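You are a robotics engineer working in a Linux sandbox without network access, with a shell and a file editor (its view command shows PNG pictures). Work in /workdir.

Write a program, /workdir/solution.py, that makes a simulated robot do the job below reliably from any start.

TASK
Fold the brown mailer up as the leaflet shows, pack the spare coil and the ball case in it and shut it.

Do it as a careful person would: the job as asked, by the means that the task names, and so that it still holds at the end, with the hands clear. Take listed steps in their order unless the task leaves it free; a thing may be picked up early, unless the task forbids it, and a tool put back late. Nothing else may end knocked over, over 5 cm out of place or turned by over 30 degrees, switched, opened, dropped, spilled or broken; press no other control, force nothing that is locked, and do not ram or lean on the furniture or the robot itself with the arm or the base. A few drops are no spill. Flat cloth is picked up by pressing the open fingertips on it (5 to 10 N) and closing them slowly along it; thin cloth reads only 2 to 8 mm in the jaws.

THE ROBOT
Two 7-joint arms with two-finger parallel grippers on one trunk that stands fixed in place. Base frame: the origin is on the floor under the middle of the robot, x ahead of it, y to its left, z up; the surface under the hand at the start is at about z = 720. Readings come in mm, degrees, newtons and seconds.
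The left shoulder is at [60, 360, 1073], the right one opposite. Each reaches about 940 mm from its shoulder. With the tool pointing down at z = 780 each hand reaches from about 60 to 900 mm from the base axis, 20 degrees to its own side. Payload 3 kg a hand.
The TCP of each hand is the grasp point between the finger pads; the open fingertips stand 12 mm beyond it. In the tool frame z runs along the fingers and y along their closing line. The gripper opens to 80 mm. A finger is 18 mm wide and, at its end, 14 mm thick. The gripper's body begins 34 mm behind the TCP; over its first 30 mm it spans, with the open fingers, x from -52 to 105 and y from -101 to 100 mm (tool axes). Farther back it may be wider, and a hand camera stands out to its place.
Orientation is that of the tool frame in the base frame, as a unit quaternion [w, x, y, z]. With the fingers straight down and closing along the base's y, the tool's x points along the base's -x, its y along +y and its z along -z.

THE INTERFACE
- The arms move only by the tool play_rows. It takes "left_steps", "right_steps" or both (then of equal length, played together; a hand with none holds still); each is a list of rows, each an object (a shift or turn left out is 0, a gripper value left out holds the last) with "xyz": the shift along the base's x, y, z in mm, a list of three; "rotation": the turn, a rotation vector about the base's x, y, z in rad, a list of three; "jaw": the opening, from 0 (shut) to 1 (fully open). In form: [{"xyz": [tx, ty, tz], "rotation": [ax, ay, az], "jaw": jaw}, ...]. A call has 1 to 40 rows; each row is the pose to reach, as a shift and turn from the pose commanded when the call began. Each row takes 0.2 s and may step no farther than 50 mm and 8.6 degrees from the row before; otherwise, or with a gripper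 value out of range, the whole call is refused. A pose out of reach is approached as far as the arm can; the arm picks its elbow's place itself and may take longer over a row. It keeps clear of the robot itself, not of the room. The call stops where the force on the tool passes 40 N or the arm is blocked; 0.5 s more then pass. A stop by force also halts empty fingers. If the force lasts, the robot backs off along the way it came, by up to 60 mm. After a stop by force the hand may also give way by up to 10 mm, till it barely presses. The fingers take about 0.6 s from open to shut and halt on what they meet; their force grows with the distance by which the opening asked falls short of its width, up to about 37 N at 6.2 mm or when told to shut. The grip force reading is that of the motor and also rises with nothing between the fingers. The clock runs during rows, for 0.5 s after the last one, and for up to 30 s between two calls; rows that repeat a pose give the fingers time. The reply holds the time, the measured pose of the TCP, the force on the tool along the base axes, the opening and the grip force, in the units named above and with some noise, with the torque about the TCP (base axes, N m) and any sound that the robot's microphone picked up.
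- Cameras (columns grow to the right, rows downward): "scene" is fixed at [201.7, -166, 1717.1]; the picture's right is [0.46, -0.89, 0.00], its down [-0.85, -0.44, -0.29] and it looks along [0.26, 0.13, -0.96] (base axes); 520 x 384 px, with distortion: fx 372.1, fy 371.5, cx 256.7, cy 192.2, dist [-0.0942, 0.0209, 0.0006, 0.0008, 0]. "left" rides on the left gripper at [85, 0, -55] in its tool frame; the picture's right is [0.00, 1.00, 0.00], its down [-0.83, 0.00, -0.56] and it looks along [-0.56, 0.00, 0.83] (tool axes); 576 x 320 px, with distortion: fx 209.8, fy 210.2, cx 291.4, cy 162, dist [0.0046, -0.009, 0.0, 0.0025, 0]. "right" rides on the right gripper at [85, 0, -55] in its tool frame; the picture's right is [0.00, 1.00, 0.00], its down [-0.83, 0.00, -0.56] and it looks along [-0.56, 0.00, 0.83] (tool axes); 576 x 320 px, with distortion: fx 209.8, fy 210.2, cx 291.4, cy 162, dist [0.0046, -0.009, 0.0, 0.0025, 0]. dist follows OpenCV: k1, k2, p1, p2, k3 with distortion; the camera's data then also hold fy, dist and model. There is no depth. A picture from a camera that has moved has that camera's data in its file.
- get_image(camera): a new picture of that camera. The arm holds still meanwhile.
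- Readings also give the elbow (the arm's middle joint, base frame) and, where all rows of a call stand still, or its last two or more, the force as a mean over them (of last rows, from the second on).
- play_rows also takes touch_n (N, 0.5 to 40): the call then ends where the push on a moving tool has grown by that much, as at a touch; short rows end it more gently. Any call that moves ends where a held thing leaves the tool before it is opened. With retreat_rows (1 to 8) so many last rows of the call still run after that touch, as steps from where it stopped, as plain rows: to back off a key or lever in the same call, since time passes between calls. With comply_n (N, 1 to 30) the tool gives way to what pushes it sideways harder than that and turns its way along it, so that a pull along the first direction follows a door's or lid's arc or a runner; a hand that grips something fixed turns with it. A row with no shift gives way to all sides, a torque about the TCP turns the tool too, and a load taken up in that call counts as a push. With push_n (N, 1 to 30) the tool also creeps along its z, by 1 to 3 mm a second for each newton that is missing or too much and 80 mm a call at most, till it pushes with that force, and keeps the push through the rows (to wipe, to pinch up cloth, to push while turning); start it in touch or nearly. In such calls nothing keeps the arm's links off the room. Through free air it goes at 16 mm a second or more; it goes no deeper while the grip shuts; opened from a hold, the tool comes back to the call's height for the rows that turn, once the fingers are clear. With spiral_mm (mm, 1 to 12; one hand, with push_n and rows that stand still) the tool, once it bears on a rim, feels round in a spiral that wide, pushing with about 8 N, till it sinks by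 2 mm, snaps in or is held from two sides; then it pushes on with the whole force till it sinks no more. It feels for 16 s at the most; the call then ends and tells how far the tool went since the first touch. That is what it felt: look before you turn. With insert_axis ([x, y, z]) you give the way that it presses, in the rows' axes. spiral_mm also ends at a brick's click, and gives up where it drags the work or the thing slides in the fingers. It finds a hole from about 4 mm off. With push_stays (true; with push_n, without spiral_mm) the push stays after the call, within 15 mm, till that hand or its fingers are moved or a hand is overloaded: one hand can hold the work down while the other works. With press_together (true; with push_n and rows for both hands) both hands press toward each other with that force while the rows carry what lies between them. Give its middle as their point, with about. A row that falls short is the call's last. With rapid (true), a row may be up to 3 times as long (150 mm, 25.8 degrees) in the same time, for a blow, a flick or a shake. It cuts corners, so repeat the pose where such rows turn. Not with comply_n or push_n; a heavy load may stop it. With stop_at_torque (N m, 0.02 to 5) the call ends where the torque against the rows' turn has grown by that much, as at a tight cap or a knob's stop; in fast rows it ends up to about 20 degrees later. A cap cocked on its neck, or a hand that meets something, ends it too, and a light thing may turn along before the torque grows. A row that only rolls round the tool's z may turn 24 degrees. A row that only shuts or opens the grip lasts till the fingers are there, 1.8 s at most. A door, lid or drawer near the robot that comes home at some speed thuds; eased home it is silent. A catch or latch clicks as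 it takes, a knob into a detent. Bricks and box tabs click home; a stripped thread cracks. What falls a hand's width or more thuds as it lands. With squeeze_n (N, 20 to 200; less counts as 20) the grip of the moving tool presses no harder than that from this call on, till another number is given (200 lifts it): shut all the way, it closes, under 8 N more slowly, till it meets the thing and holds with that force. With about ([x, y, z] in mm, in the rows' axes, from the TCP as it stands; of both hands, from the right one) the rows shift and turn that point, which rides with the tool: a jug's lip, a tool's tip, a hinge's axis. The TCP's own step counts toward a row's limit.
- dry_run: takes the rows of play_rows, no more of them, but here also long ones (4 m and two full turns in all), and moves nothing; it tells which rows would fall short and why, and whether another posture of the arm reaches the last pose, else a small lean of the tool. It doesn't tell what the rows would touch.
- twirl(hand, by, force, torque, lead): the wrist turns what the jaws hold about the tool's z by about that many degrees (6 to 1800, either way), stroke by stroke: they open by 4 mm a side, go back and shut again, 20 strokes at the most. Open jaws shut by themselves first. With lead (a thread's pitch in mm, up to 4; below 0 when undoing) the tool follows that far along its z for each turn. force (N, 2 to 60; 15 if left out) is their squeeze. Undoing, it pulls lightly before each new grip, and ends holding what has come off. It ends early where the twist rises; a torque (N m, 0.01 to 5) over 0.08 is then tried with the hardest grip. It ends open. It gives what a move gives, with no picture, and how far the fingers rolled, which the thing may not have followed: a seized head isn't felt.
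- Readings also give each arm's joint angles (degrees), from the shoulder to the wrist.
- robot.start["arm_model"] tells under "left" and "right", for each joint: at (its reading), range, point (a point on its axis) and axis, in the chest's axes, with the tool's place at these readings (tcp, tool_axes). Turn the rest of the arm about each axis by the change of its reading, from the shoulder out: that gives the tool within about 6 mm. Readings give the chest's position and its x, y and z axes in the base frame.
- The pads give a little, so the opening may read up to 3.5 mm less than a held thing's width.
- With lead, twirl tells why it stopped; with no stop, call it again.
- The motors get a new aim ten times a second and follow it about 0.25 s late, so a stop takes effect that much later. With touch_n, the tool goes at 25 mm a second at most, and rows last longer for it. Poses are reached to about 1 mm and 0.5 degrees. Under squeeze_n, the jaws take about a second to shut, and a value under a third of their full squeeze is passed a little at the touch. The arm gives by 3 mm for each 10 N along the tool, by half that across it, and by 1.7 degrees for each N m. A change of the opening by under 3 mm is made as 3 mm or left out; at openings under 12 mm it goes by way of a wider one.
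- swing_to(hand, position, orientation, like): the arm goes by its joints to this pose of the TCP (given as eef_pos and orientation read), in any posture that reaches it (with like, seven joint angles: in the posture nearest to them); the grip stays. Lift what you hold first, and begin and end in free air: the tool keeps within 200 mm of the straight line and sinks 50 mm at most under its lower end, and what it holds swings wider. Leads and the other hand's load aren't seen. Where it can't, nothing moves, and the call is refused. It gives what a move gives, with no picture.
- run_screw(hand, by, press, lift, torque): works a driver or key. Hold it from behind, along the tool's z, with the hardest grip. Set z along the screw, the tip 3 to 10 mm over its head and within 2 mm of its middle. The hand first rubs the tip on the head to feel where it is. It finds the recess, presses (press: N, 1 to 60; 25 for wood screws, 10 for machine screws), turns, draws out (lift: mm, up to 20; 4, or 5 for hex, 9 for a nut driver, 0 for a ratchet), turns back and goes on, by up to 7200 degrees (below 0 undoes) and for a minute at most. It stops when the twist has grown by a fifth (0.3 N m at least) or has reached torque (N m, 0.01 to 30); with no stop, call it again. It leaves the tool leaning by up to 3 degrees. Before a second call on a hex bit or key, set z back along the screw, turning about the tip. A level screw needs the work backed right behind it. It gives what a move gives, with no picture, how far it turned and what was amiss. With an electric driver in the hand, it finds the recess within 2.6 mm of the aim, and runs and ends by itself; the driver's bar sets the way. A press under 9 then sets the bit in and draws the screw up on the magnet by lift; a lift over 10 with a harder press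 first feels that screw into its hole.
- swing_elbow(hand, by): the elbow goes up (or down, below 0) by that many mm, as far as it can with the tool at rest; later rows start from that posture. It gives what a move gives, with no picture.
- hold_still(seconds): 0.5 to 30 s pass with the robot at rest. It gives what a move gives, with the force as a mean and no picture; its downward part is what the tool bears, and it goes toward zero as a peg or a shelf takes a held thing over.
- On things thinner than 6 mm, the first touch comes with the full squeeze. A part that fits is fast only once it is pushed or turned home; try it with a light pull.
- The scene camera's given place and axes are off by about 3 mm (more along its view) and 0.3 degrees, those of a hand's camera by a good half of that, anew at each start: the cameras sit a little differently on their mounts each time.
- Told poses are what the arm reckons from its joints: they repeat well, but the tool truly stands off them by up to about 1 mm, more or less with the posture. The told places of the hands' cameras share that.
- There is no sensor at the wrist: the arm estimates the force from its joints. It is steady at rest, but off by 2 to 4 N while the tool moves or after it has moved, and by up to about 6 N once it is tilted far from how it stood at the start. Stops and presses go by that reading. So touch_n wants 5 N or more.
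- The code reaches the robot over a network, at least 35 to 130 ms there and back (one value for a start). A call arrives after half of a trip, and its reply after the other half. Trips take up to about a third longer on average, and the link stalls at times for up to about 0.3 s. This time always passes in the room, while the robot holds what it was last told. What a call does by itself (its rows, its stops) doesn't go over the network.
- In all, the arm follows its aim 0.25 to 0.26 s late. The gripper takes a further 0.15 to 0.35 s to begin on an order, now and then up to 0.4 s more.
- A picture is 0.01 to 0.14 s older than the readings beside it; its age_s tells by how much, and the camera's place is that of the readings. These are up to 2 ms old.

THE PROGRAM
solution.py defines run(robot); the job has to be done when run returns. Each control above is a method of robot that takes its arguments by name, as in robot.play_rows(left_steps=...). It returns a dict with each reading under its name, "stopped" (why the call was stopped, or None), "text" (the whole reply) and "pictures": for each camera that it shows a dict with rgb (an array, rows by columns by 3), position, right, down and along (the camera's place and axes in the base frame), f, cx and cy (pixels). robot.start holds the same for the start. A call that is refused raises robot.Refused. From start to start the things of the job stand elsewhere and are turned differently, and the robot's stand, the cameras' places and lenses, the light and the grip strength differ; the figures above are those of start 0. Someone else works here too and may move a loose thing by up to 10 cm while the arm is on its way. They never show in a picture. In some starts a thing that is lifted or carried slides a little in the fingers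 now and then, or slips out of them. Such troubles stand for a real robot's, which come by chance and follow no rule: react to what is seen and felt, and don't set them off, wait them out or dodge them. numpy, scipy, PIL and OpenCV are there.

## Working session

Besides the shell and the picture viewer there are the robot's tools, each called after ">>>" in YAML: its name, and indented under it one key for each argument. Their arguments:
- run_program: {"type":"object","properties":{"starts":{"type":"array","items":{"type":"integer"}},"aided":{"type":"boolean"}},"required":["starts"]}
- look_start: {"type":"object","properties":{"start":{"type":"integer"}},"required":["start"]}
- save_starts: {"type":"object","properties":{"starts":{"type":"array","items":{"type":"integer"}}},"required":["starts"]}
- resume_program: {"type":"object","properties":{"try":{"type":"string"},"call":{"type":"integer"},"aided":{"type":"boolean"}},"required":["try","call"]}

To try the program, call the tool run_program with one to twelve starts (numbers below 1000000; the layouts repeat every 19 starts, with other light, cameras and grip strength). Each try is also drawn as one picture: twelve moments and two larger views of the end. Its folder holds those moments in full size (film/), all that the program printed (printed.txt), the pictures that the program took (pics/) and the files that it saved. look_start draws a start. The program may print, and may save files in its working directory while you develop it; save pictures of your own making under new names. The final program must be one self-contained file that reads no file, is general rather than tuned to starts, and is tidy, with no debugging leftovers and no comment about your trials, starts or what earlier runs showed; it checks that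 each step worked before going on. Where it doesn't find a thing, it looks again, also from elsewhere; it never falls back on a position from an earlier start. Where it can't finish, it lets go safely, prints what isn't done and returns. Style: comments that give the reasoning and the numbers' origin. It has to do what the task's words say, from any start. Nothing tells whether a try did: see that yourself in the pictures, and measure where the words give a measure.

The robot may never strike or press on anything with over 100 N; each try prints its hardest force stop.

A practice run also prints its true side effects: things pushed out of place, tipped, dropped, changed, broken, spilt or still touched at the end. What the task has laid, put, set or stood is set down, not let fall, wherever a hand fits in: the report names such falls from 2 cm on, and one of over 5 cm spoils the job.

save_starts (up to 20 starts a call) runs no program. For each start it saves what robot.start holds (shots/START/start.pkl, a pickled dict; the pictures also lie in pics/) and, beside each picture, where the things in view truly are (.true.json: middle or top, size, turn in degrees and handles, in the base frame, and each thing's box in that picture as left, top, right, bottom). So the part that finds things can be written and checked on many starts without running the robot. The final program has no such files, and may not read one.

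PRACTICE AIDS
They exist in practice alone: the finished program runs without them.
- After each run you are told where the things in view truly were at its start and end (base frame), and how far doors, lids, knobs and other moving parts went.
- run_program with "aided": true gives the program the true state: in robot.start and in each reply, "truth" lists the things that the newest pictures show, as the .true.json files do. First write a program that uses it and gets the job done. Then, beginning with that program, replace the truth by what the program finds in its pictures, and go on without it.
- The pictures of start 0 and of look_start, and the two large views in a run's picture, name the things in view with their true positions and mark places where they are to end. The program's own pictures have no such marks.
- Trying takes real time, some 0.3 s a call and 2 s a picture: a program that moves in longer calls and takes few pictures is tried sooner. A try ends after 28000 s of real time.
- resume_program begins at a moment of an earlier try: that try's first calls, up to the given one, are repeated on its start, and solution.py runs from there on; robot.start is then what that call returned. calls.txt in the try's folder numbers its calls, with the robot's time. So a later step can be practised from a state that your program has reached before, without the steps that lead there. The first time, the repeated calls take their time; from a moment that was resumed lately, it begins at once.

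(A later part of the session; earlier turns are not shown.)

```bash
cd /workdir; sed -n 480,960p solution.py
```

```text
    return max(({**state, **guess} for guess in guesses), key=cover, default=state)


def refine(views, name, shape, state, spread):
    """Least-squares fit of a shape's outline to the edges in the named map of each view.

    spread names the values to fit, and how far each may be expected to be off. Returns the new state, and the part
    of the visible outline that has an edge within 1.5 pixels.
    """
    def corners(view, state):
        return view.pixels(np.vstack(shape(state))) + [state.get((view.hand, axis), 0) for axis in "uv"]

    keys, start = list(spread), state
    pull = np.diag(1 / vec(*spread.values()) ** 2)
    for reach in (12, 8, 5, 4, 4):  # pixels, fewer as the fit closes in
        slopes, errors, in_sight = [], [], 0
        for view in views:
            blend, normals = view.rim(shape(state))
            spots = blend @ corners(view, state)
            nudged = [blend @ corners(view, {**state, key: state[key] + 1}) for key in keys]
            slopes.append(((nudged - spots) * normals).sum(-1).T)
            errors.append(view.edge_offsets(name, spots, normals, reach))
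            either_side = view.sample(name, spots[:, None] + vec(-4, 4)[:, None] * normals[:, None])
            in_sight += (np.abs(either_side).min(1) > 0.6).sum()
        slopes, errors = np.vstack(slopes), np.concatenate(errors)
        found = np.isfinite(errors)
        slopes, errors = slopes[found], errors[found]
        back = vec(*(start[key] - state[key] for key in keys))
        change = np.zeros(len(pull))
        for _ in range(4):  # edges that do not agree with the rest weigh less each time
            weighted = slopes.T / (1 + ((errors - slopes @ change) / (reach / 4)) ** 2)
            change = np.linalg.solve(weighted @ slopes + pull, weighted @ errors + pull @ back)
        state = {**state, **{key: state[key] + step for key, step in zip(keys, change)}}
    return state, (np.abs(errors - slopes @ change) < 1.5).sum() / max(in_sight, 20)


class Plan:
    """The table as seen from above, as far as the arms reach, put together from the maps of several views."""
    CELL = 5
    X, Y = np.mgrid[100:1200:CELL, -700:700:CELL]

    def __init__(self, views):
        points = np.dstack([self.X, self.Y, np.full(self.X.shape, TABLE)])
        spots = [view.pixels(points) for view in views]
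        self.maps = {name: np.max([view.sample(name, at) for view, at in zip(views, spots)], 0).clip(0, 1)
                     for name in views[0].maps}
        self.ground = self.maps["table"]

    def drawn(self, solids):
        return filled(self.X.shape, [(solid[:, 1::-1] - (self.Y[0, 0], self.X[0, 0])) / self.CELL for solid in solids])

    def at(self, values, xy):
        return values.flat[np.argmin(np.hypot(self.X - xy[0], self.Y - xy[1]))]

    def distance(self, mask):
        return cv2.distanceTransform(np.uint8(mask == 0), cv2.DIST_L2, 5) * self.CELL

    def add_ground(self, solids):
        """Let the blank count as ground, since things may lie against it or on it."""
        self.ground = np.maximum(self.ground, self.maps["card"] * self.drawn(solids))

    def front_edge(self):
        """The nearest x at which a hand's breadth of table shows."""
        return self.X[np.argmax((self.maps["table"] > 0.5).sum(1) * self.CELL > 100), 0]

    def obstacles(self, edge):
        """Where something 85 mm broad, more than the coil or the case, hides the ground: leaflet, spool or wall."""
        hidden = (self.maps["thing"] > 0.5) & (self.ground < 0.5) & (self.X > edge)
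        return cv2.morphologyEx(np.uint8(hidden), cv2.MORPH_OPEN, np.ones((17, 17))) > 0

    def find(self, name, shape, turns, edge):
        """Where the shape shows its colour and has ground 10 to 25 mm round it. Returns a state and a score up to 1."""
        # What hangs over the table's edge cannot be told from the floor, so it gets a middling score.
        colour, ground = (np.where(self.X < edge, np.float32(0.6), values)
                          for values in (self.maps[name] * (1 - self.ground), self.ground))
        row, column = np.array(self.X.shape) // 2
        best = (-np.inf,)
        for yaw in turns:
            inside = self.drawn(shape({"x": self.X[row, 0], "y": self.Y[0, column], "yaw": yaw}))
            ring = cv2.dilate(inside, np.ones((11, 11))) - cv2.dilate(inside, np.ones((5, 5)))
            left, top, width, height = cv2.boundingRect(ring)
            score = np.prod([
                cv2.filter2D(values, -1, np.float32(part[top:top + height, left:left + width] / part.sum()),
                             anchor=(int(column - left), int(row - top)), borderType=cv2.BORDER_CONSTANT)
                for values, part in ((colour, cv2.erode(inside, np.ones((3, 3)))), (ground, ring))], 0)
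            best = max(best, (score.max(), self.X.flat[score.argmax()], self.Y.flat[score.argmax()], yaw))
        return dict(zip(("x", "y", "yaw"), map(float, best[1:]))), best[0]


# The job.

# turns: the yaws to try when it is sought. widths: how wide it is between the fingers, by the camera's bearing from its
# own x. x: its place in the box, where the two lie side by side with 7 mm between them.
Item = namedtuple("Item", "shape turns widths x")
ITEMS = {
    "case": Item(case_shape, range(0, 180, 30), dict(zip(range(0, 360, 90), 2 * [CASE_WIDTH, CASE_LENGTH])), 28),
    "coil": Item(coil_shape, [0], dict.fromkeys(range(0, 360, 30), COIL), -24),
}
LOOK_HEIGHT = 330.0  # from here a hand's camera sees the whole blank, at about 2 mm a pixel
LOOKOUTS = ((480, 230), (660, 330), (420, 330), (600, 170))  # x, and y to each hand's own side
CAMERA_SHIFTS = [(hand, axis) for hand in SIDE for axis in "uv"]
GOOD_FIT = 0.6  # the part of the outline that a fit has to find; a right one finds 0.8 or more
PACK_LEAN = 6.0  # leaning forward by this much, a hand in the box clears the open lid
SIDE_GRIP = -15.0  # the y at which a side wall is worked: near its middle, but clear of the lid and the hand on it
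PIVOT = (0, 45)  # about the middle of the flat blank
# Pairs of inner corners of the blank's outline that face each other. One is beside a front ear, and the other
# beside the far back ear or the far end of the tuck flap.
NOOKS = [vec((side * x, y), (-side * (EAR_HINGE + EAR), -HALF_BASE_Y))
         for x, y in ((EAR_HINGE + EAR, HALF_BASE_Y), (TUCK_OUTLINE[0][0], 210)) for side in (-1, 1)]


class Job:
    """The moves, and what is known of the table. Poses are in the mailer's frame wherever self.go plays them."""

    def __init__(self, robot):
        self.arms = Arms(robot)
        self.mailer, self.items = None, {}  # their states, as last seen
        self.plan = self.obstacles = None
        self.edge = self.foot = None  # the x of the table's front edge, and of the nearest obstacle ahead
        self.lid_hand = None  # the hand that steadies the box by its lid
        self.laid_out, self.retries = False, 0

    @property
    def box(self):
        return Frame.of(self.mailer)

    def go(self, hand, *poses, **options):
        self.arms.move({hand: list(poses)}, self.box, **options)

    def free_hands(self):
        return [hand for hand in SIDE if hand != self.lid_hand]

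    def retire(self, *hands):
        """Up and back to the hand's own side, where it is out of the other's way and sees the whole mailer."""
        frame = self.box if self.laid_out else self.work_place()
        for hand in hands or SIDE:
            now, side = self.arms.at(hand, frame), SIDE[hand]
            # Nearer to the robot than 520 the elbows would lean back and out, the right one against the wall.
            lookout = Pose((side * 240, max(520 - frame.xy[0], -15)), LOOK_HEIGHT, -90 + side * 75)
            if now.z < 300:
                path = [now.but(z=max(now.z, 130))]
                if self.mailer.get("back wall", 0) > 20:
                    path.append(Pose((side * 240, -15), 160, -90 + side * 45))  # round the raised lid
                self.arms.move({hand: path}, frame)
            if np.linalg.norm(self.arms.at(hand, frame).position() - lookout.position()) > 30:
                self.arms.swing(hand, frame.pose(lookout))
        self.arms.move({hand: [self.arms.at(hand).but(jaw=80)] for hand in hands or SIDE})

    def back_off(self):
        """Let go of the card, draw the fingers out the way they point, and retire. A hand that holds the lid stays."""
        for hand in self.free_hands():
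            now = self.arms.measured(hand)
            if now.z < 300:
                loose = now.backed(3).but(jaw=min(self.arms.width(hand) + 20, 80))
                self.arms.move({hand: [now.backed(3), loose, now.backed(45)]}, step=8, yielding=True)
        self.retire(*self.free_hands())

    # Finding things. The hands' cameras do it all: they see finer than the scene camera, which the arms block.

    def plans(self):
        """Ever better plans of the table, as the hands go from one lookout to the next."""
        snapshots = []
        for x, y in LOOKOUTS:
            self.arms.travel({hand: Pose((x, -side * y), LOOK_HEIGHT, -side * 90, (0, side * 15), jaw=80)
                              for hand, side in SIDE.items()}, height=LOOK_HEIGHT)
            snapshots += map(self.arms.snapshot, SIDE)
            # The fingers hide a part of each picture, which takes a second lookout to fill in.
            if len(snapshots) > 2:
                self.edge = self.edge or Plan([View(*snapshot) for snapshot in snapshots]).front_edge()
                views = [View(*snapshot, self.edge) for snapshot in snapshots]
                yield Plan(views), views

    def survey(self):
        """Find the flat blank, the coil, the case, and whatever else stands on the table."""
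        for plan, views in self.plans():
            mailer, _ = plan.find("card", mailer_shape, range(0, 360, 5), self.edge)
            mailer, found = refine(views, "card", mailer_shape, mailer, {"x": 20, "y": 20, "yaw": 10})
            plan.add_ground(mailer_shape(mailer))
            items = {name: plan.find(name, item.shape, item.turns, self.edge) for name, item in ITEMS.items()}
            if found > GOOD_FIT and all(score > 0.7 for _, score in items.values()):
                self.mailer, self.items = mailer, {name: state for name, (state, _) in items.items()}
                self.plan, self.obstacles = plan, plan.obstacles(self.edge)
                self.foot = plan.X[self.obstacles & (np.abs(plan.Y) < 200)].min(initial=plan.X.max())
                return
        raise Trouble("the mailer, the coil and the case were not all found")

    def find_again(self, name):
        for plan, _ in self.plans():
            plan.add_ground(mailer_shape(self.mailer))
            state, score = plan.find(name, ITEMS[name].shape, ITEMS[name].turns, self.edge)
            if score > 0.7:
                self.items[name] = state
                return
        raise Trouble("the %s was not found" % name)

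    def look(self, guesses=()):
        """Update the mailer's place and creases from the free hands' cameras, and return the views.

        guesses are the ways in which it may have been folded since the last look.
        """
        spread = {"x": 20, "y": 20, "yaw": 10, **{name: 3 for name in CREASES if name in self.mailer}}
        spread.update({name: 8 for guess in guesses for name in guess})
        for stride in (1, 5, 3):
            views = [View(*self.arms.snapshot(hand), self.edge) for hand in self.free_hands()]
            state, found = refine(views, "card", mailer_shape, search(views, self.mailer, guesses, stride), spread)
            if found > GOOD_FIT:
                self.mailer = state
                return views
            # It may have been moved, so seek it more widely, and from a little higher and farther out.
            aims = {hand: self.arms.at(hand) for hand in self.free_hands()}
            self.arms.move({hand: [aim.but(xy=aim.xy + (30, 0), z=aim.z + 30)] for hand, aim in aims.items()})
        raise Trouble("the mailer does not look as it should")

    # Taking the coil and the case.

    @staticmethod
    def at_table(xy, camera, lean):
        """The pose with the fingertips at this spot and their lowest edge 5 mm up, which clears the blank."""
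        return Pose(xy, 5 + corner_drop(np.linalg.norm(lean)), camera, lean).on_tip()

    def grasp_pose(self, hand, name):
        """The best way to take the thing, and its width that way."""
        item, frame = ITEMS[name], Frame.of(self.items[name])
        gripper = prism(((-54, -105), (40, -105), (112, -30), (112, 30), (40, 105), (-54, 105)), 0, 0)
        standing = [solid for solid in mailer_shape(self.mailer) if solid[:, 2].max() > TABLE + 45]
        tall = self.obstacles | self.plan.drawn(standing)
        # An upright hand is good for 760 mm from its shoulder, and for 4 mm more with each degree that it leans back.
        home = SHOULDER[hand] - frame.xy
        back = home * np.clip((np.linalg.norm(home) - 760) / 4, 0, 30) / np.linalg.norm(home)

        def cost(bearing):
            """Worst is a gripper over something tall, or a lean along its closing line; next width; least turning."""
            camera = frame.yaw + bearing
            overlap = (tall * self.plan.drawn(set_on_table([gripper], {**self.items[name], "yaw": camera}))).sum()
            turn = abs(wrap(camera - self.arms.mid_wrist(hand, frame.xy)))
            return 15 * overlap + 40 * abs(back @ heading(camera + 90)) + 10 * item.widths[bearing] + turn

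        bearing = min(item.widths, key=cost)
        camera, width = frame.yaw + bearing, item.widths[bearing]
        # Taken with the lean that the hand will have in the box, the thing hangs level there.
        lean = back @ heading(camera) if np.linalg.norm(back) > 3 else PACK_LEAN
        return self.at_table(frame.xy, camera, lean * heading(camera)).but(jaw=min(width + 30, 80)), width

    def take(self, name):
        """Look at the thing from close above, since it may have been moved, and grip it. Returns the hand."""
        item, spread = ITEMS[name], {"x": 10, "y": 10, "yaw": 20}
        for _ in range(4):
            hand = "left" if self.items[name]["y"] > self.box.xy[1] else "right"
            hover = self.grasp_pose(hand, name)[0].backed(125).but(jaw=80)
            # From a lookout, the way stays above the raised lid, whose flap ends at 218.
            self.arms.travel({hand: hover}, height=250 if self.arms.at(hand).z > 250 else hover.z)
            view = View(*self.arms.snapshot(hand), self.edge)
            plan = Plan([view])
            plan.add_ground(mailer_shape(self.mailer))
            state, score = plan.find(name, item.shape, item.turns, self.edge)
            fits = [refine([view], "thing", item.shape, {**state, "yaw": yaw}, spread) for yaw in item.turns]
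            state, found = max(fits, key=lambda fit: fit[1])
            if score < 0.6 or found < 0.4:  # less than usual, as the blank may lie behind a part of the outline
                self.find_again(name)
                continue
            self.items[name] = state
            grasp, width = self.grasp_pose(hand, name)
            if np.linalg.norm(grasp.backed(125).xy - hover.xy) < 25:  # or else look again from right above it
                self.arms.move({hand: [grasp.backed(125), grasp.backed(30)]})
                self.arms.move({hand: [grasp]}, step=10, knocks=0)
                held = self.arms.grip(hand, 0, squeeze_n=25)
                if abs(held - width) > 5:
                    raise Trouble("the %s is not between the fingers" % name)
                return hand
        raise Trouble("the %s could not be made out from close by" % name)

    def set_aside(self, name, hand):
        """Carry the held thing, 12 mm above the table, to a free spot beside the work place, and set it down."""
        plan, now = self.plan, self.arms.at(hand)
        free = (self.room_to_spare() > 65) & (plan.distance(self.obstacles) > 130)
        free &= (plan.X > self.edge + 80) & (plan.ground > 0.5)
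        wish = self.work_place().point((SIDE[hand] * 340, 20))
        wish[0] -= 5 * min(now.lean[0] + PACK_LEAN, 0)  # a hand that leans back cannot come as near
        best = np.argmin(np.hypot(plan.X - wish[0], plan.Y - wish[1]) + 1000 * ~free)
        goal = vec(plan.X.flat[best], plan.Y.flat[best])
        down = self.at_table(goal, now.camera, now.lean)
        self.arms.move({hand: [now.but(z=now.z + 12), down.but(z=now.z + 12), down.but(z=down.z + 12)]}, step=20)
        self.arms.move({hand: [down]}, step=6)
        self.arms.grip(hand, 80)
        self.items[name] = {**self.items[name], "x": goal[0], "y": goal[1]}
        self.arms.move({hand: [down.but(z=140)]})

    # Bringing the blank to the work place.

    def work_place(self):
        """Where the blank is folded: between the arms, with its lid away from the robot.

        The arms work best at x = 520. But the front wall, which ends 113 before the middle, has to lie on the table,
        and the tuck flap, which ends 270 behind it, has to stay short of the leaflet. A little to the left and turned
        by 2 degrees, the work keeps the right elbow off the wall.
        """
        return Frame((min(max(520, self.edge + 122), self.foot - 295), 20), -92)

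    def placed(self):
        off = self.work_place().local(self.box.xy)
        return np.abs(off).max() < 12 and abs(wrap(self.box.yaw - self.work_place().yaw)) < 3.5

    def slide_path(self):
        """The blank's frames on its way to the work place: straight there, and then round about the pivot."""
        goal, start = self.work_place(), self.box
        turn = wrap(goal.yaw - start.yaw)
        turn += np.clip(turn, -2.5, 2.5)  # by so much the blank trails the fingers, which have some play in their nooks
        way = [(xy, start.yaw) for xy in np.linspace(start.point(PIVOT), goal.point(PIVOT), 8)]
        way += [(goal.point(PIVOT), start.yaw + part) for part in np.linspace(0, turn, 2 + int(abs(turn) / 8))[1:]]
        return [Frame(xy - turned(PIVOT, yaw), yaw) for xy, yaw in way]

    def room_to_spare(self):
        """For each cell of the plan, its distance from where the blank will pass and the fingers will work."""
        solids = [solid for frame in self.slide_path() for solid in mailer_shape(frame.state())]
        fingers = prism(((-265, -120), (265, -120), (265, 130), (190, 240), (-190, 240), (-265, 130)), 0, 0)
        return self.plan.distance(self.plan.drawn(solids + set_on_table([fingers], self.work_place().state())))

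    def in_the_way(self, name):
        """The case's corners are 34 from its middle, so 45 leaves a centimetre."""
        return self.plan.at(self.room_to_spare(), Frame.of(self.items[name]).xy) < 45

    def slide_blank(self):
        """One stroke toward the work place.

        A fingertip pressed on the card skids as readily as the card does on the table, so the blank is moved by its
        edges: the shut hands stand in two opposite nooks of its outline, lower than the card is thick.
        """
        def pegs(nooks, frame, gap=1.5, z=1.6):
            half = np.abs(turned(np.diag((HALF_FINGER, FINGER)), -frame.yaw)).sum(0)
            return {hand: Pose(frame.point(nook + np.sign(nook) * (half + gap)), z, 180, jaw=0).on_tip()
                    for hand, nook in zip(SIDE, nooks)}

        def stroke(nooks):
            """The path, for as long as the hands are within reach and do not cross."""
            def possible(frame):
                left, right = (pose.xy for pose in pegs(nooks, frame).values())
                reach = [np.linalg.norm(xy - SHOULDER[hand]) for hand, xy in zip(SIDE, (left, right))]
                return (left - right)[1] > 140 and 300 < min(reach) and max(reach) < 760
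            return list(takewhile(possible, self.slide_path()))

        def follow(*stands, **options):
            self.arms.move({hand: [stand[hand] for stand in stands] for hand in SIDE}, **options)

        nooks = max((pair[::order] for pair in NOOKS for order in (1, -1)), key=lambda nooks: len(stroke(nooks)))
        path = stroke(nooks)
        if not path:
            raise Trouble("the blank lies out of reach")
        self.arms.travel(pegs(nooks, path[0], gap=12, z=12), height=60)
        follow(pegs(nooks, path[0], gap=12), step=4)
        if max(self.arms.lag(hand)[2] for hand in SIDE) > 1:
            raise Trouble("a hand came down on something")
        follow(*(pegs(nooks, frame) for frame in path), step=12)
        self.mailer.update(path[-1].state())
        follow(pegs(nooks, path[-1], gap=8), pegs(nooks, path[-1], gap=8, z=12), step=5)

    # Folding a flap that lies flat. Forces are set as lags (see Arms.give), so that they last from call to call.

    def hold_down(self, hand, xy, away, lean, height=110):
        """Press the card to the table with both fingertips, leaning away from the other hand.

        22 N hold it against a flap's 15, and leave room under the robot's limit of 40.
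        """
        pose = Pose(xy, CARD + corner_drop(lean), away, lean * heading(away), jaw=50).on_tip()
        self.arms.travel({hand: pose.but(z=pose.z + 8)}, self.box, height)
        self.go(hand, pose.but(z=pose.z - 22 * self.arms.give(hand)), step=2)

    def bear_down(self, hand, pose, force):
        """Go to the pose, but at the height at which the hand presses with that force on what it now touches."""
        self.go(hand, pose.but(z=self.arms.measured(hand).z - force * self.arms.give(hand)), step=1, yielding=True)

    @staticmethod
    def flap_finger(hinge, out, floor=TIP):
        """How to place a shut hand at a flap that runs from the hinge toward the bearing out.

        floor is the TCP's height with the fingertips on the table.
        """
        def finger(reach, z, lean=0):
            """The pose with the fingertip's inner corner so far out from the hinge and above the table."""
            reach, z = vec(reach, z + floor - TIP) + HALF_FINGER * heading(-lean)
            return Pose(hinge + reach * heading(out), z, out, lean * heading(out)).on_tip()
        return finger

    def pick_edge(self, hand, hinge, out, length, rise=45, load=15.5, deeper=0.0):
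        """Lift the free edge of a flat flap by the friction of a finger, and leave the flap standing ajar.

        No finger fits under the card. So it presses on the edge with load newtons, toward the hinge, and swings up
        about the hinge to rise degrees. The other hand holds the blank, and meanwhile by deeper newtons more.
        """
        holder = OTHER[hand]
        hold = self.arms.at(holder, self.box)
        # The arm's height is good to only 1 mm, a third of the card, so the finger feels for the table by the edge.
        finger = self.flap_finger(hinge, out)
        self.arms.travel({hand: finger(length + 8, 5).but(jaw=0)}, self.box)
        self.go(hand, finger(length + 8, -1.5), step=0.8)
        floor = max(self.arms.measured(hand).z, TIP + 0.2)
        finger = self.flap_finger(hinge, out, floor)
        self.go(hand, finger(length + 8, 2), finger(length + 5, 0.7), step=3)
        # Creep up to the edge and load it. Once it is met, the holder pushes back, or the blank would follow the push.
        reach, lag, give = length + 2, 0, self.arms.give(hand)
        load, deeper = (load + 1.5 * self.retries) * give, (deeper + 2 * self.retries) * self.arms.give(holder)
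        while lag < load:
            reach -= np.clip(load + 0.8 - lag, 1.2, 4)
            if reach < length - 20:
                raise Trouble("the flap's edge is not where it was seen")
            counter = hold.but(xy=hold.xy + 3 * heading(out), z=hold.z - deeper) if lag > 1.3 else hold
            self.arms.move({hand: [finger(reach, 0.7)], holder: [counter]}, self.box, step=1)
            lag = self.arms.lag(hand, self.box)[:2] @ heading(out)
        # The arc is laid about the hinge as it was felt, and is too tight by the lag of 16 N.
        finger = self.flap_finger(hinge + (reach + lag - length) * heading(out), out, floor)
        self.go(hand, *(finger(*((length - 1 - 16 * give) * heading(a) + (0, 2))) for a in np.linspace(0, rise, 12)))
        self.arms.wait(5)
        lifted = np.linalg.norm(self.arms.lag(hand)) > 6 * give
        # Ease the flap back to about half the angle, where it rests, so that it does not snap off the finger.
        *easing, clear = (finger(*((length + more) * heading(rise * part)))
                          for more, part in ((-5, 0.7), (-2, 0.5), (7, 0.5)))
        self.go(hand, *easing, step=4)
        self.arms.move({hand: [clear], holder: [hold]}, self.box, step=3)
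        if not lifted:
            raise Trouble("the flap slipped off the finger")
        return finger

    def get_under(self, hand, crease, hinge, out, length, **options):
        """Bring a finger before the flap's edge, and the edge off the table unless it is already."""
        if self.mailer.get(crease, 0) < 15:
            return self.pick_edge(hand, hinge, out, length, **options)
        finger = self.flap_finger(hinge, out)
        self.arms.travel({hand: finger(length + 12, 10).but(jaw=0)}, self.box)
        return finger

    def push_over(self, hand, finger, length, angle, seconds, lean):
        """Slip the finger under a flap that stands ajar, bend it over to the angle, hold it, and let it spring back.

        The hand leans outward more as it goes, up to lean, to keep clear of the holder.
        """
        def behind(degrees):
            tilt = min(lean, 4 + degrees / 3)
            if degrees + tilt < 85:  # the flap's edge rides on the finger's side, 8 mm up
                return finger(*((length - 4) * heading(degrees) - 8 * heading(90 - tilt)), tilt)
            radius = np.interp(degrees, (90, angle), (length - 11, length - 18))  # the tip's corner is on its back
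            return finger(*(radius * heading(degrees) + CARD / 2 * heading(degrees - 90) + (0, CARD / 2)), tilt)

        self.go(hand, finger(length + 7, 5, 10), finger(length - 5, 5, 10), step=4)
        self.go(hand, *map(behind, np.linspace(24, angle, 14)), step=7)
        self.arms.wait(seconds)
        self.go(hand, behind(100), behind(80), finger(length / 2 + 5, length - 8, 15), step=8)
        self.go(hand, finger(length / 2 + 15, length + 10))

    def loosen_side(self, side):
        """Leave the end of a side flap standing ajar, at about 28 degrees.

        Lifting an edge takes a firm hold on the base, which the walls will soon put out of reach.
        """
        hand, out = SIDE_HAND[side], 90 - side * 90
        hinge = vec(side * (HALF_BASE_X + WALL + WALL_TOP / 2), 0)
        self.hold_down(OTHER[hand], (-side * 35, 0), out + 180, 12)
        self.pick_edge(hand, hinge, out, INNER_WALL + WALL_TOP / 2 + 2, rise=55)
        self.retire()

    def front_wall(self):
        """The hands face each other across the base. The holder moves in for the bend, once the edge is up."""
        self.arms.swing("right", self.box.pose(Pose((40, -130), 130, -90)))
        self.hold_down("left", (20, 88), 105, 22)
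        # Along this line the blank skids sooner, so the edge gets less load and the blank a firmer hold.
        finger = self.get_under("right", "front wall", vec(26, -HALF_BASE_Y), -90, WALL, load=12, deeper=7)
        self.go("right", finger(WALL + 12, 15, 10))
        self.hold_down("left", (10, 30), 105, 28, height=35)
        self.push_over("right", finger, WALL, 157, 11, 22)
        self.mailer.update({hand + " front ear": -22 for hand in SIDE})  # the table has bent them back
        self.retire()

    def back_ear(self, side):
        """The back ears are creased while their wall lies flat, as nothing would hold the wall once it is up."""
        hand, y = SIDE_HAND[side], 78  # near the middle of the ear's free edge, and clear of the side wall
        self.hold_down(OTHER[hand], (-side * 42, y), 90 + side * 90, 21)
        finger = self.get_under(hand, hand + " back ear", vec(side * EAR_HINGE, y), 90 - side * 90, EAR)
        self.push_over(hand, finger, EAR, 146, 10, 24)
        self.retire()

    def front_ear(self, side):
        """A front ear stands on edge, so it is pinched from above near its end and led round its crease."""
        hand = SIDE_HAND[side]
```

```bash
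cd /workdir; sed -n 960,1450p solution.py
```

```text
        hand = SIDE_HAND[side]

        def astride(degrees):
            along = 90 - side * (90 - degrees)
            return Pose(vec(side * EAR_HINGE, -HALF_BASE_Y) + 43 * heading(along), 38, along)

        self.hold_down(OTHER[hand], (-side * 140, 25), 90 + side * 90, 15)
        # Wide open, the fingers come down round the ear whether it is straight or bent back.
        self.arms.travel({hand: astride(15).but(xy=astride(0).xy - (0, 5), jaw=60)}, self.box)
        self.go(hand, astride(15))
        self.arms.pinch(hand, 20)
        # It has to rest at about 85: sticking out more, it would catch on the rising side wall.
        self.go(hand, *map(astride, np.linspace(15, 153, 20)))
        self.arms.wait(11)
        self.go(hand, *map(astride, np.linspace(153, 90, 9)))
        self.arms.grip(hand, 25)
        self.go(hand, astride(90).but(z=110))
        self.retire()

    # The back wall. Its ears meet the base at 90 degrees, so it cannot be over-bent. A hand holds it up by the lid
    # till the side walls are locked over the ears, and steadies the whole box that way.

    @staticmethod
    def on_back_wall(x, along, off, degrees):
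        """xy and z of a point that rides on the back wall: so far along it from its crease, and off its inner face."""
        y, z = vec(HALF_BASE_Y, CARD / 2) + turned((along, off), degrees)
        return (x, y), z

    def lid_grip(self, hand, degrees, along=194, back=0, x=48, lean=38):
        """A pinch on the tuck flap, which runs from 163 to 218 along the back wall and the lid in one plane.

        The hand stands x to its own side and leans out that way, to leave the other side wall free. back tips the
        fingers back from that plane.
        """
        side = SIDE[hand]
        xy, z = self.on_back_wall(side * x, along, 0, degrees)
        upright = Pose(xy, z, 90 - side * 90, (side * lean, 0)).rotation()
        return Pose.of(xy, z, Rotation.from_euler("x", degrees - back - 90, degrees=True) * upright)

    def shift_box(self, hand):
        """With the lid off the table the box needs less room, so the hand draws it to where the arms work best."""
        goal = Frame((min(max(525, self.edge + 110), self.foot - 200), 20), self.work_place().yaw)
        self.arms.move({hand: [self.arms.at(hand, self.box)]}, goal, step=6)
        self.mailer.update(goal.state())

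    def back_wall(self):
        """The left hand turns the wall up by its standing ear, as by a crank. The right one takes over at the lid."""
        def crank(degrees, off=30):
            # From this lean the camera clears the table at the start, and the gripper clears the front ear at 60.
            return Pose(*self.on_back_wall(-EAR_HINGE - 2, 36, off, degrees), 90, (0, 33 - degrees))

        # The crease is stiffest as it first gives. Unless the base is held then, the ear may turn between the fingers.
        self.hold_down("right", (125, 0), 0, 25)
        start = self.mailer.get("back wall", 0)
        self.arms.travel({"left": crank(start, 70).but(jaw=40)}, self.box)
        self.go("left", crank(start), step=15)
        self.arms.pinch("left")
        self.go("left", *map(crank, np.linspace(start, 60, 21)))
        self.arms.wait(4)
        self.go("right", self.arms.at("right", self.box).but(z=60), Pose((170, 0), 130, 0, (25, 0)), step=15)
        self.shift_box("left")
        grip = self.lid_grip("right", 56, along=192)  # the lid sags a little
        self.arms.travel({"right": grip.backed(40).but(jaw=80)}, self.box, height=200)
        self.go("right", grip, step=15)
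        self.arms.pinch("right")
        self.lid_hand = "right"
        self.mailer.update(dict.fromkeys(("lid", "tuck flap", "left wing", "right wing"), 0))
        self.go("left", *map(crank, np.linspace(60, 52, 5)))  # so that the crease is slack when the ear is let go
        self.arms.grip("left", 30)
        self.go("left", crank(52).but(xy=(-95, 20), z=95), Pose((-200, -15), 130, -135))
        self.go("right", grip.but(z=grip.z - 8), step=2)  # down, to keep the base on the table
        self.retire("left")

    def stand_back_wall(self):
        """Bring the lid upright while the base is held. It goes slowly, to let the wall's crease creep."""
        self.hold_down("left", (-135, 0), 180, 25)
        for angle in (66, 76, 86):
            self.go("right", *(self.lid_grip("right", a, back=2) for a in np.linspace(angle - 6, angle, 8)), step=4)
        self.lean_lid(88)
        self.lean_lid(90)
        self.retire("left")

    def lean_lid(self, degrees):
        """Hold the lid at this angle, and bear down on it with 12 N, which keeps the box from sliding."""
        self.bear_down(self.lid_hand, self.lid_grip(self.lid_hand, degrees, back=degrees - 90), 12)

    def take_lid(self, hand, x=48, along=192, lean=38):
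        grip = self.lid_grip(hand, 90, along, x=x, lean=lean)
        self.arms.travel({hand: grip.backed(45).but(jaw=70)}, self.box, height=230)
        self.go(hand, grip, step=15)
        self.arms.pinch(hand)
        self.lid_hand = hand
        self.bear_down(hand, grip, 12)

    def drop_lid(self):
        """Take the force off the lid, and then let go of it."""
        hand, self.lid_hand = self.lid_hand, None
        now = self.arms.measured(hand, self.box)
        self.go(hand, now, step=2)
        self.arms.grip(hand, 50)
        self.go(hand, now.backed(50), step=15)
        self.retire(hand)

    # The side walls. Each is an outer wall, a narrow top and an inner wall, which rolls in over the two ears and
    # locks with two tabs in slots of the base.

    @staticmethod
    def straddle(side, out, z, lean, opening):
        """A hand that closes across a side wall, its outer pad's tip so far out from the wall's crease and z high."""
        out, z = vec(out, z) + opening / 2 * heading(180 - lean)
        return Pose((side * (HALF_BASE_X + out), SIDE_GRIP), z, -90, (side * lean, 0), jaw=opening).on_tip()

    def raise_side(self, side):
        """Scoop the inner wall upright, pinch it, and raise the outer wall by it till that has a crease too."""
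        hand, root = SIDE_HAND[side], WALL + WALL_TOP / 2

        def scoop(degrees, below, opening):
            """The outer finger behind the inner wall, reaching so far below its edge."""
            reach, z = (INNER_WALL + 2) * heading(degrees)
            if degrees > 60:  # a steep wall is met by the finger's tip, no longer by its side
                reach -= below / np.tan(np.radians(degrees))
            return self.straddle(side, root + reach, z - below, (90 - degrees) / 6, opening)

        def holding(outer):
            """The pinch 40 mm along the inner wall, which tips inward by a quarter of the outer wall's angle."""
            inner = 90 + outer / 4
            reach, z = WALL * heading(outer) + WALL_TOP * heading((outer + inner) / 2) + 40 * heading(inner)
            return Pose((side * (HALF_BASE_X + reach), SIDE_GRIP), z, -90, (side * (90 - inner), 0))

        self.arms.travel({hand: self.straddle(side, root + INNER_WALL + 14, 8, 12, 70)}, self.box)
        stages = (20, 12, 70), (35, 12, 60), (50, 13, 50), (65, 17, 40), (80, 24, 28), (90, 29, 16)
        self.go(hand, *(scoop(*stage) for stage in stages), step=6)
        self.go(hand, holding(0).but(jaw=0), squeeze_n=200)
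        self.arms.wait(0.5)
        self.go(hand, *map(holding, np.linspace(5, 88, 17)), step=6)
        self.arms.wait(6)
        self.go(hand, *map(holding, np.linspace(80, 45, 5)), step=10)  # back to where it rests
        self.arms.grip(hand, 50)
        now = self.arms.at(hand, self.box)
        self.go(hand, now.but(z=now.z + 45), self.straddle(side, 115, 115, 33, 45))

    def roll_side(self, side):
        """Roll the inner wall into the box, and press its tabs home.

        The outer finger pushes the outer wall upright. That runs the inner wall against the inner finger, which folds
        it down as the hand straightens. The gripper's body, 46 behind the tips, then rests on the wall's top.
        """
        hand, face = SIDE_HAND[side], CARD / 2
        path = ((115, 60, 33, 45), (50, 46, 33, 45), (face, 46, 33, 45), (face, 44, 16, 42), (face, 42, 0, 36),
                (face, 32, 0, 30), (face, 26, 0, 24))
        self.go(hand, *(self.straddle(side, *stage) for stage in path), step=6, turn=4, yielding=True)
        # The back ear lies under the wall's top only if its wall is upright. Any sooner, the wing would be in the way.
        self.lean_lid(94)
        # The tabs are over their slots when the walls are 9.4 to 10 mm across. The opening that gives this depends on
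        # the gripper's strength, so it is corrected from press to press. Shut fingers would take the push by friction.
        astride = self.straddle(side, face, 26, 0, WALL_TOP + CARD).but(jaw=None)
        jaw, locked = 8, self.arms.clicks + 2
        for _ in range(5):
            self.go(hand, astride.but(z=self.arms.measured(hand).z + 2, jaw=jaw), step=2, yielding=True)
            for force in (10, 13, 16, 20, 33, 33):  # gently at first, while the fingers still draw the wall in
                self.bear_down(hand, astride, force)
                self.arms.wait(1.5)
            jaw += -1.5 if self.arms.width(hand) > 10 else 0.7
            for force in (22, 31, 31):  # with the fingers off the wall, all of the push goes to the tabs
                self.bear_down(hand, astride.but(jaw=13), force)
                self.arms.wait(1)
            if self.arms.clicks >= locked:
                break
        self.lean_lid(90)
        self.bear_down(hand, astride, 0)
        self.arms.grip(hand, 30)
        self.go(hand, astride.but(z=90), Pose((side * 200, -15), 110, -90))
        self.retire(hand)

    # Packing.

    def take_for_packing(self, name):
        """A grip that is too wide or too slanting for the box serves to put the thing where it can be taken anew."""
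        for _ in range(2):
            hand = self.take(name)
            now, narrow = self.arms.at(hand), self.arms.width(hand) < min(ITEMS[name].widths.values()) + 5
            if narrow and abs(now.lean @ heading(now.camera) - PACK_LEAN) < 4:
                return hand
            self.set_aside(name, hand)
        raise Trouble("the %s could not be taken the right way" % name)

    def pack(self, name):
        """Carry the thing low over the table, lift it over the side wall, and lower it as far as the hand goes.

        The gripper is wider than the box, so it stops just above the walls. That leaves 14 mm under the thing, and
        the fingertips above the one that is already in.
        """
        hand = self.take_for_packing(name)
        side, now = SIDE[hand], self.arms.at(hand, self.box)
        place = Pose((ITEMS[name].x, -2), 22.5, -90, (0, -PACK_LEAN)).on_tip()
        over, low = place.but(z=98), now.but(z=now.z + 24)
        # At 260 from the middle the hand can pass the wings and turn about itself.
        wide = low.but(xy=(side * max(side * low.xy[0], 260), low.xy[1]))
        beside = place.but(xy=(side * 260, -15), z=low.z)
        self.go(hand, low, wide, low.but(xy=beside.xy), beside, step=25)
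        self.go(hand, beside.but(xy=(side * 160, -15)), over.but(xy=(side * 145, -15)), over, step=25)
        try:
            self.go(hand, place, step=8, knocks=0)
        except Trouble:
            if self.arms.width(hand) > 20:  # still held, so it is set down rather than let go up here
                self.go(hand, over, step=10)
                self.set_aside(name, hand)
            raise
        self.arms.grip(hand, self.arms.width(hand) + 7)
        self.go(hand, place.but(z=100))

    def is_packed(self, name):
        """Look into the box from above, and say whether the thing's colour shows on its floor.

        The colour covers about two thirds of the thing's outline, and next to nothing of an empty box.
        """
        self.arms.travel({"left": Pose((0, -25), 190, -90, jaw=80)}, self.box, 190)
        view = View(*self.arms.snapshot("left"), self.edge)
        floor = view.mask(set_on_table([prism(rectangle(156, 96), 0, ITEM_HEIGHT)], self.mailer))
        share = view.maps[name][floor].sum() / view.mask(ITEMS[name].shape(self.mailer)).sum()
        self.retire("left")
        return share > 0.3

    # The lid.

    def wing(self, side):
        """Push a wing of the upright lid round from behind with shut fingers, till it rests square to the lid."""
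        hand, angle = SIDE_HAND[side], 157

        def behind(degrees, gap=0.0):
            """The fingertips, some 10 mm in radius, on the wing's back: 44 from its crease, where it is broadest."""
            x, y = turned((44, CARD / 2 + gap + 10), -degrees)
            # The hand leans out to clear the one on the lid, and more and more forward to clear the lid itself.
            out, front = (np.interp(degrees, (20, 140), leans) for leans in ((50, 40), (0, 28)))
            return Pose((side * (WING_HINGE + x), HALF_BASE_Y + y), 128, -90, (side * out, -front), jaw=0).on_tip()

        start = behind(0, gap=12)
        self.go(hand, start.but(xy=(side * 225, -15), z=140), start.but(xy=start.xy + (side * 70, 0)), start)
        self.go(hand, *map(behind, np.linspace(0, 30, 6)), step=3)  # slowly while the crease first gives
        self.go(hand, *map(behind, np.linspace(30, angle, 18)), step=6)
        self.arms.wait(10)
        self.go(hand, *map(behind, np.linspace(angle, 70, 6)), step=15)
        self.go(hand, behind(70).but(xy=(side * 200, -15), z=140))
        self.retire(hand)

    @staticmethod
    def on_lid(lid, along, off=0.0):
        """(y, z) of a point that rides on the lid: so far from its crease and off its outer face."""
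        return vec(HALF_BASE_Y, CARD / 2 + WALL) + turned((along, -off), 90 + lid)

    def on_flap(self, lid, flap, along, off=0.0):
        """The same for the tuck flap."""
        return self.on_lid(lid, LID) + turned((along, -off), 90 + lid + flap)

    def bend_flap(self, hand):
        """Pinch the tuck flap and turn it forward about its crease. It rests at about 47, and shut does the rest."""
        angle, along, lean = 85, 35, -15  # leaning a little across, the arm can follow till the hand is level

        def holding(flap, press=4):
            y, z = self.on_flap(0, flap, along)
            rotation = Rotation.from_euler("x", flap, degrees=True) * self.lid_grip(hand, 90, lean=lean).rotation()
            return Pose.of((0, y), z - press, rotation)

        self.take_lid(hand, 0, WALL + LID + along, lean)
        self.lid_hand = None  # the hand does not stay, should anything go wrong
        self.go(hand, *map(holding, np.linspace(0, angle, 19)), step=4)
        self.arms.wait(9)
        self.go(hand, *(holding(flap, 0) for flap in np.linspace(angle - 5, 0.6 * angle, 7)))
        self.arms.grip(hand, 40)
        self.go(hand, self.arms.at(hand, self.box).backed(50), step=15)
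        self.go(hand, Pose((SIDE[hand] * 170, -40), 220, -90 + SIDE[hand] * 45))
        self.retire(hand)

    def shut(self, hand):
        """Shut the lid with one hand astride its front corner: one fingertip on the flap, the other on the lid.

        The flap's edge passes behind the front wall only if it is bent to about 110 degrees when the lid is at 60.
        Squeezed between the two fingers it keeps that angle, and the light box feels no push that would slide it.
        """
        def astride(front, rear, sag=2.0):
            """The pose that puts the inner edges of the two fingertips at these points (y, z), less the sag."""
            y, z = (front + rear) / 2
            lean, opening = np.degrees(np.arctan2(*(rear - front)[::-1])), np.linalg.norm(rear - front)
            return Pose((0, y), z - sag, 90 - SIDE[hand] * 90, (0, -lean), jaw=min(opening, 80)).on_tip()

        def folding(lid, flap, opening=66):
            """The front finger alone bends the flap."""
            front = self.on_flap(lid, flap, 34, CARD / 2)
            return astride(front, front + opening * heading(lid - 36))

        def closing(lid, flap=111):
            """Both fingers touch."""
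            return astride(self.on_flap(lid, flap, 34, CARD / 2), self.on_lid(lid, 62, CARD / 2))

        def pressing(lid, lean, sag=2):
            """The rear finger alone presses the lid. The hand straightens, which lifts the other off the front wall."""
            rear = self.on_lid(lid, 62, CARD / 2)
            return astride(rear - closing(0).jaw * heading(lean), rear, sag)

        # A lid that has been down before hangs low. The front finger draws it up again, so the flap clears the wall.
        lid, flap = self.mailer["lid"], self.mailer["tuck flap"]
        up = min(lid, 38)
        self.arms.travel({hand: folding(lid, flap - 17)}, self.box, height=240)
        self.go(hand, *map(folding, np.linspace(lid, up, 14), np.linspace(flap - 7, 105, 14)), step=4)
        self.go(hand, *(folding(up, 105, opening) for opening in (62, 58, 54, 50)), closing(up + 4, 108), yielding=True)
        self.go(hand, *map(closing, [*np.arange(up + 8, 62, 2.7), 64]), step=5, yielding=True)
        self.go(hand, pressing(68, 17), pressing(73, 11), pressing(80, 5), step=3, yielding=True)
        self.go(hand, pressing(90, 0, 3), pressing(90, 0, 8), step=2, yielding=True)  # home, with about 11 N
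        self.arms.wait(3)
        self.go(hand, pressing(90, 0, 0), pressing(90, 0, -4), pressing(90, 0, -20), step=2, yielding=True)
        self.retire(hand)

    # The steps. Each makes a move, looks at what came of it, and makes it again if need be.

    def attempts(self, count=3):
        """Count the tries of a step, and give up after the last."""
        for self.retries in range(count):
            yield
        raise Trouble("it did not work in %d tries" % count)

    def dare(self, action, *arguments):
        """Carry out a move, and say whether it went through. If not, get the hands clear for a look."""
        try:
            action(*arguments)
            return True
        except Trouble as trouble:
            print("Trouble: %s." % trouble)
            self.back_off()
            return False

    def fold(self, crease, least, angles, action, *arguments):
        """Repeat the action till the crease is seen to keep the least angle. angles: where it may come to rest."""
        for _ in self.attempts(4):
            self.dare(action, *arguments)
            self.look([{crease: angle} for angle in angles])
            if self.mailer[crease] >= least:
                return

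    def lay_out(self):
        """Clear the coil and the case out of the way, and slide the blank to the work place."""
        def advance():
            blocking = [name for name in ITEMS if self.in_the_way(name)]
            if blocking:
                self.set_aside(blocking[0], self.take(blocking[0]))
            elif not self.placed():
                self.slide_blank()
            self.retire()
            self.look()

        self.survey()
        for _ in self.attempts(8):
            if not self.dare(advance):
                self.survey()
            elif self.placed() and not any(map(self.in_the_way, ITEMS)):
                break
        # Each camera sits askew by about a pixel. The flat blank, placed by both together, shows by how much.
        views = self.look()
        unshifted = {**self.mailer, **dict.fromkeys(CAMERA_SHIFTS, 0)}
        self.mailer, _ = refine(views, "card", mailer_shape, unshifted, dict.fromkeys(CAMERA_SHIFTS, 2))
        self.laid_out = True

    def loosen_sides(self):
        for hand, side in SIDE.items():
            self.fold(hand + " inner wall", 15, range(0, 50, 7), self.loosen_side, side)

    def raise_front(self):
        self.fold("front wall", 70, range(0, 101, 10), self.front_wall)

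    def turn_ears_in(self):
        for hand, side in SIDE.items():
            self.fold(hand + " back ear", 65, range(0, 101, 10), self.back_ear, side)
        for hand, side in SIDE.items():
            # With card behind it, a look tells only whether this ear still sticks out. So the move has to be whole too.
            crease = hand + " front ear"
            for _ in self.attempts():
                whole = self.dare(self.front_ear, side)
                self.look([{crease: 87}, {crease: -22}])
                if whole and self.mailer[crease] > 55:
                    break

    def raise_back(self):
        outcomes = [{"back wall": angle} for angle in range(0, 101, 5)]
        for _ in self.attempts():
            self.dare(self.back_wall)
            self.look(outcomes[:14])  # the crank goes no farther than 60
            if self.lid_hand:
                self.dare(self.stand_back_wall)
                self.look(outcomes)
                if self.mailer["back wall"] > 78:
                    return
                self.drop_lid()
                self.look(outcomes)

    def hold_lid(self, hand, *grip):
        """Have this hand, or none, steady the box by its lid. Taking hold or letting go shifts the box a little."""
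        if self.lid_hand not in (None, hand):
            self.drop_lid()
            self.look()
        if self.lid_hand != hand:
            for _ in self.attempts():
                self.dare(self.take_lid, hand, *grip)
                self.look()
                if self.lid_hand:
                    return

    def lock_side(self, hand):
        side, creases = SIDE[hand], [hand + name for name in (" outer wall", " wall top", " inner wall")]
        # Locked; then as it springs back from a roll, from being raised, and from being scooped; and untouched.
        outcomes = [dict(zip(creases, angles)) for angles in
                    ((90, 85, 95), (70, 60, 85), (51, 39, 72), (48, 3, 42), (25, 10, 55), (0, 0, 55), (0, 0, 28))]

        def raise_and_roll():
            if self.mailer.get(creases[0], 0) < 20:
                self.raise_side(side)
            self.roll_side(side)

        self.hold_lid(OTHER[hand])
        for _ in self.attempts():
            self.dare(raise_and_roll)
            # A wall that is not locked springs out again, which shows best from nearly above it.
            now = self.arms.at(hand, self.box)
            self.go(hand, now.but(xy=(side * 110, now.xy[1])))
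            self.look(outcomes)
            self.retire(hand)
            if self.mailer[creases[0]] > 78:
                return

    def put_in(self, name):
        self.hold_lid(None)
        for _ in self.attempts(4):
            self.dare(self.pack, name)
            self.retire()
            self.look()
            if self.is_packed(name):
                return
            self.find_again(name)

    def turn_wings_in(self):
        """A wing's angle shows only from the other side, so both are judged when both hands are free again."""
        angles, enough = (92, 75, 55, 30, 0), 82  # a wing that is less far in would land on the side wall
        for _ in self.attempts():
            for hand, side in SIDE.items():
                if self.mailer[hand + " wing"] < enough:
                    self.hold_lid(OTHER[hand], 30, 198)  # high and near the middle, clear of the wings
                    if self.dare(self.wing, side):
                        self.mailer[hand + " wing"] = angles[0]
            self.drop_lid()
            self.look([{"left wing": left, "right wing": right} for left in angles for right in angles])
            if min(self.mailer[hand + " wing"] for hand in SIDE) >= enough:
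                return

    def shut_lid(self):
        self.fold("tuck flap", 30, range(0, 71, 10), self.bend_flap, "left")
        outcomes = [{"lid": 90, "tuck flap": 90}]
        outcomes += [{"lid": lid, "tuck flap": flap} for lid in range(0, 80, 15) for flap in (45, 65)]
        for _ in self.attempts():
            self.dare(self.shut, "left")
            self.arms.wait(5)  # a lid whose flap is not tucked in springs open meanwhile
            self.look(outcomes)
            if self.mailer["lid"] > 78 and self.mailer["tuck flap"] > 78:
                return

    def steps(self):
        return [("lay the blank out between the arms", self.lay_out),
                ("loosen the side walls", self.loosen_sides),
                ("raise the front wall", self.raise_front),
                ("turn the ears in", self.turn_ears_in),
                ("raise the back wall", self.raise_back),
                ("roll the left wall over and lock it", lambda: self.lock_side("left")),
                ("roll the right wall over and lock it", lambda: self.lock_side("right")),
                ("pack the ball case", lambda: self.put_in("case")),
                ("pack the spare coil", lambda: self.put_in("coil")),
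                ("turn the lid's wings in", self.turn_wings_in),
                ("shut the lid and tuck its flap in", self.shut_lid)]


def run(robot):
    job = Job(robot)
    steps = job.steps()
    for number, (name, step) in enumerate(steps):
        try:
            step()
        except (Trouble, robot.Refused) as trouble:
            print("Could not %s: %s." % (name, trouble))
            print("Not done: %s." % "; ".join(name for name, _ in steps[number:]))
            job.lid_hand = None
            if job.mailer:  # or else the hands have not left their lookouts
                with suppress(Trouble, robot.Refused):
                    job.back_off()
            return
    print("The mailer is folded, packed and shut.")
```

```bash
cd /workdir; for s in 100 101 102 103 104 105; do echo == $s; cat runs/089_start$s/printed.txt; ls runs/089_start$s/pics/*.png | sed 's/.*\///' | tr '\n' ' '; echo; grep -n -i -E "stop|left the tool|limit" runs/089_start$s/calls.txt | head -20; done; head -20 runs/089_start102/calls.txt
```

```text
== 100
The mailer is folded, packed and shut.
000_left.png 000_right.png 000_scene.png 002_left.png 003_right.png 006_left.png 007_right.png 009_right.png 024_left.png 025_right.png 040_left.png 041_right.png 042_left.png 043_right.png 066_left.png 067_right.png 089_left.png 090_right.png 124_left.png 125_right.png 151_left.png 152_right.png 178_left.png 179_right.png 197_left.png 198_right.png 216_left.png 217_right.png 239_left.png 251_left.png 314_left.png 324_left.png 325_right.png 330_right.png 375_right.png 384_left.png 385_right.png 387_right.png 400_left.png 401_right.png 403_left.png 408_left.png 421_left.png 422_right.png 424_left.png 432_left.png 449_left.png 450_right.png 455_right.png 472_left.png 473_right.png 488_left.png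 489_right.png 502_left.png 503_right.png 
== 101
Trouble: the case is not between the fingers.
The mailer is folded, packed and shut.
000_left.png 000_right.png 000_scene.png 002_left.png 003_right.png 006_left.png 007_right.png 009_right.png 022_left.png 023_right.png 025_left.png 026_right.png 041_left.png 042_right.png 056_left.png 057_right.png 058_left.png 059_right.png 082_left.png 083_right.png 106_left.png 107_right.png 142_left.png 143_right.png 170_left.png 171_right.png 197_left.png 198_right.png 216_left.png 217_right.png 235_left.png 236_right.png 258_left.png 270_left.png 315_left.png 324_left.png 325_right.png 331_right.png 373_right.png 383_left.png 384_right.png 386_right.png 398_left.png 399_right.png 401_left.png 407_left.png 419_left.png 420_right.png 422_left.png 430_left.png 447_left.png 448_right.png 454_right.png 470_left.png 471_right.png 486_left.png 487_right.png 503_left.png 504_right.png 
== 102
Trouble: stopped in row 6 (left hand): the held thing left the tool; the commanded pose is now the measured one.
The mailer is folded, packed and shut.
000_left.png 000_right.png 000_scene.png 002_left.png 003_right.png 006_left.png 007_right.png 009_right.png 024_left.png 025_right.png 027_left.png 041_left.png 042_right.png 043_left.png 044_right.png 068_left.png 069_right.png 091_left.png 092_right.png 127_left.png 128_right.png 156_left.png 157_right.png 183_left.png 184_right.png 202_left.png 203_right.png 221_left.png 222_right.png 244_left.png 256_left.png 299_left.png 309_left.png 310_right.png 315_right.png 358_right.png 367_left.png 368_right.png 370_right.png 383_left.png 384_right.png 386_left.png 391_left.png 402_left.png 403_right.png 405_left.png 410_left.png 411_right.png 413_left.png 414_right.png 416_left.png 429_left.png 430_right.png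 433_left.png 441_left.png 458_left.png 459_right.png 464_right.png 481_left.png 482_right.png 497_left.png 498_right.png 511_left.png 512_right.png 
== 103
The mailer is folded, packed and shut.
000_left.png 000_right.png 000_scene.png 002_left.png 003_right.png 006_left.png 007_right.png 009_right.png 024_left.png 025_right.png 028_left.png 041_left.png 042_right.png 056_left.png 057_right.png 058_left.png 059_right.png 083_left.png 084_right.png 106_left.png 107_right.png 140_left.png 141_right.png 168_left.png 169_right.png 194_left.png 195_right.png 213_left.png 214_right.png 232_left.png 233_right.png 255_left.png 269_left.png 334_left.png 344_left.png 345_right.png 350_right.png 396_right.png 405_left.png 406_right.png 408_right.png 421_left.png 422_right.png 424_left.png 429_left.png 441_left.png 442_right.png 444_left.png 453_left.png 470_left.png 471_right.png 476_right.png 493_left.png 494_right.png 508_left.png 509_right.png 523_left.png 524_right.png 
== 104
The mailer is folded, packed and shut.
000_left.png 000_right.png 000_scene.png 002_left.png 003_right.png 006_left.png 007_right.png 021_left.png 022_right.png 023_left.png 024_right.png 047_left.png 048_right.png 070_left.png 071_right.png 108_left.png 109_right.png 137_left.png 138_right.png 163_left.png 164_right.png 182_left.png 183_right.png 201_left.png 202_right.png 227_left.png 239_left.png 282_left.png 292_left.png 293_right.png 298_right.png 341_right.png 350_left.png 351_right.png 353_right.png 366_left.png 367_right.png 369_left.png 374_left.png 387_left.png 388_right.png 390_left.png 398_left.png 415_left.png 416_right.png 421_right.png 438_left.png 439_right.png 454_left.png 455_right.png 468_left.png 469_right.png 
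== 105
Trouble: stopped in row 3 (left hand): the force on the tool passed its limit at 40 N (the readings are from after the stop); the commanded pose is now the measured one.
The mailer is folded, packed and shut.
000_left.png 000_right.png 000_scene.png 002_left.png 003_right.png 006_left.png 007_right.png 022_left.png 023_right.png 024_left.png 025_right.png 050_left.png 051_right.png 074_left.png 075_right.png 112_left.png 113_right.png 141_left.png 142_right.png 168_left.png 169_right.png 187_left.png 188_right.png 206_left.png 207_right.png 229_left.png 241_left.png 284_left.png 294_left.png 295_right.png 300_right.png 343_right.png 352_left.png 353_right.png 355_right.png 368_left.png 369_right.png 371_left.png 376_left.png 384_left.png 385_right.png 387_left.png 393_left.png 394_right.png 396_left.png 397_right.png 399_left.png 412_left.png 413_right.png 415_left.png 424_left.png 441_left.png 442_right.png 447_right.png 464_left.png 465_right.png 480_left.png 481_right.png 494_left.png 495_right.png 
1 3.5 s play_rows
2 3.6 s get_image
3 3.6 s get_image
4 6.0 s play_rows
5 6.0 s get_image
6 6.1 s get_image
7 9.0 s play_rows
8 9.1 s get_image
9 10.7 s play_rows
10 11.9 s play_rows
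11 13.6 s play_rows
12 16.2 s play_rows
13 17.1 s play_rows
14 18.3 s play_rows
15 19.6 s play_rows
16 21.1 s swing_to
17 21.9 s play_rows
18 23.4 s swing_to
19 24.2 s play_rows
20 24.2 s get_image
```

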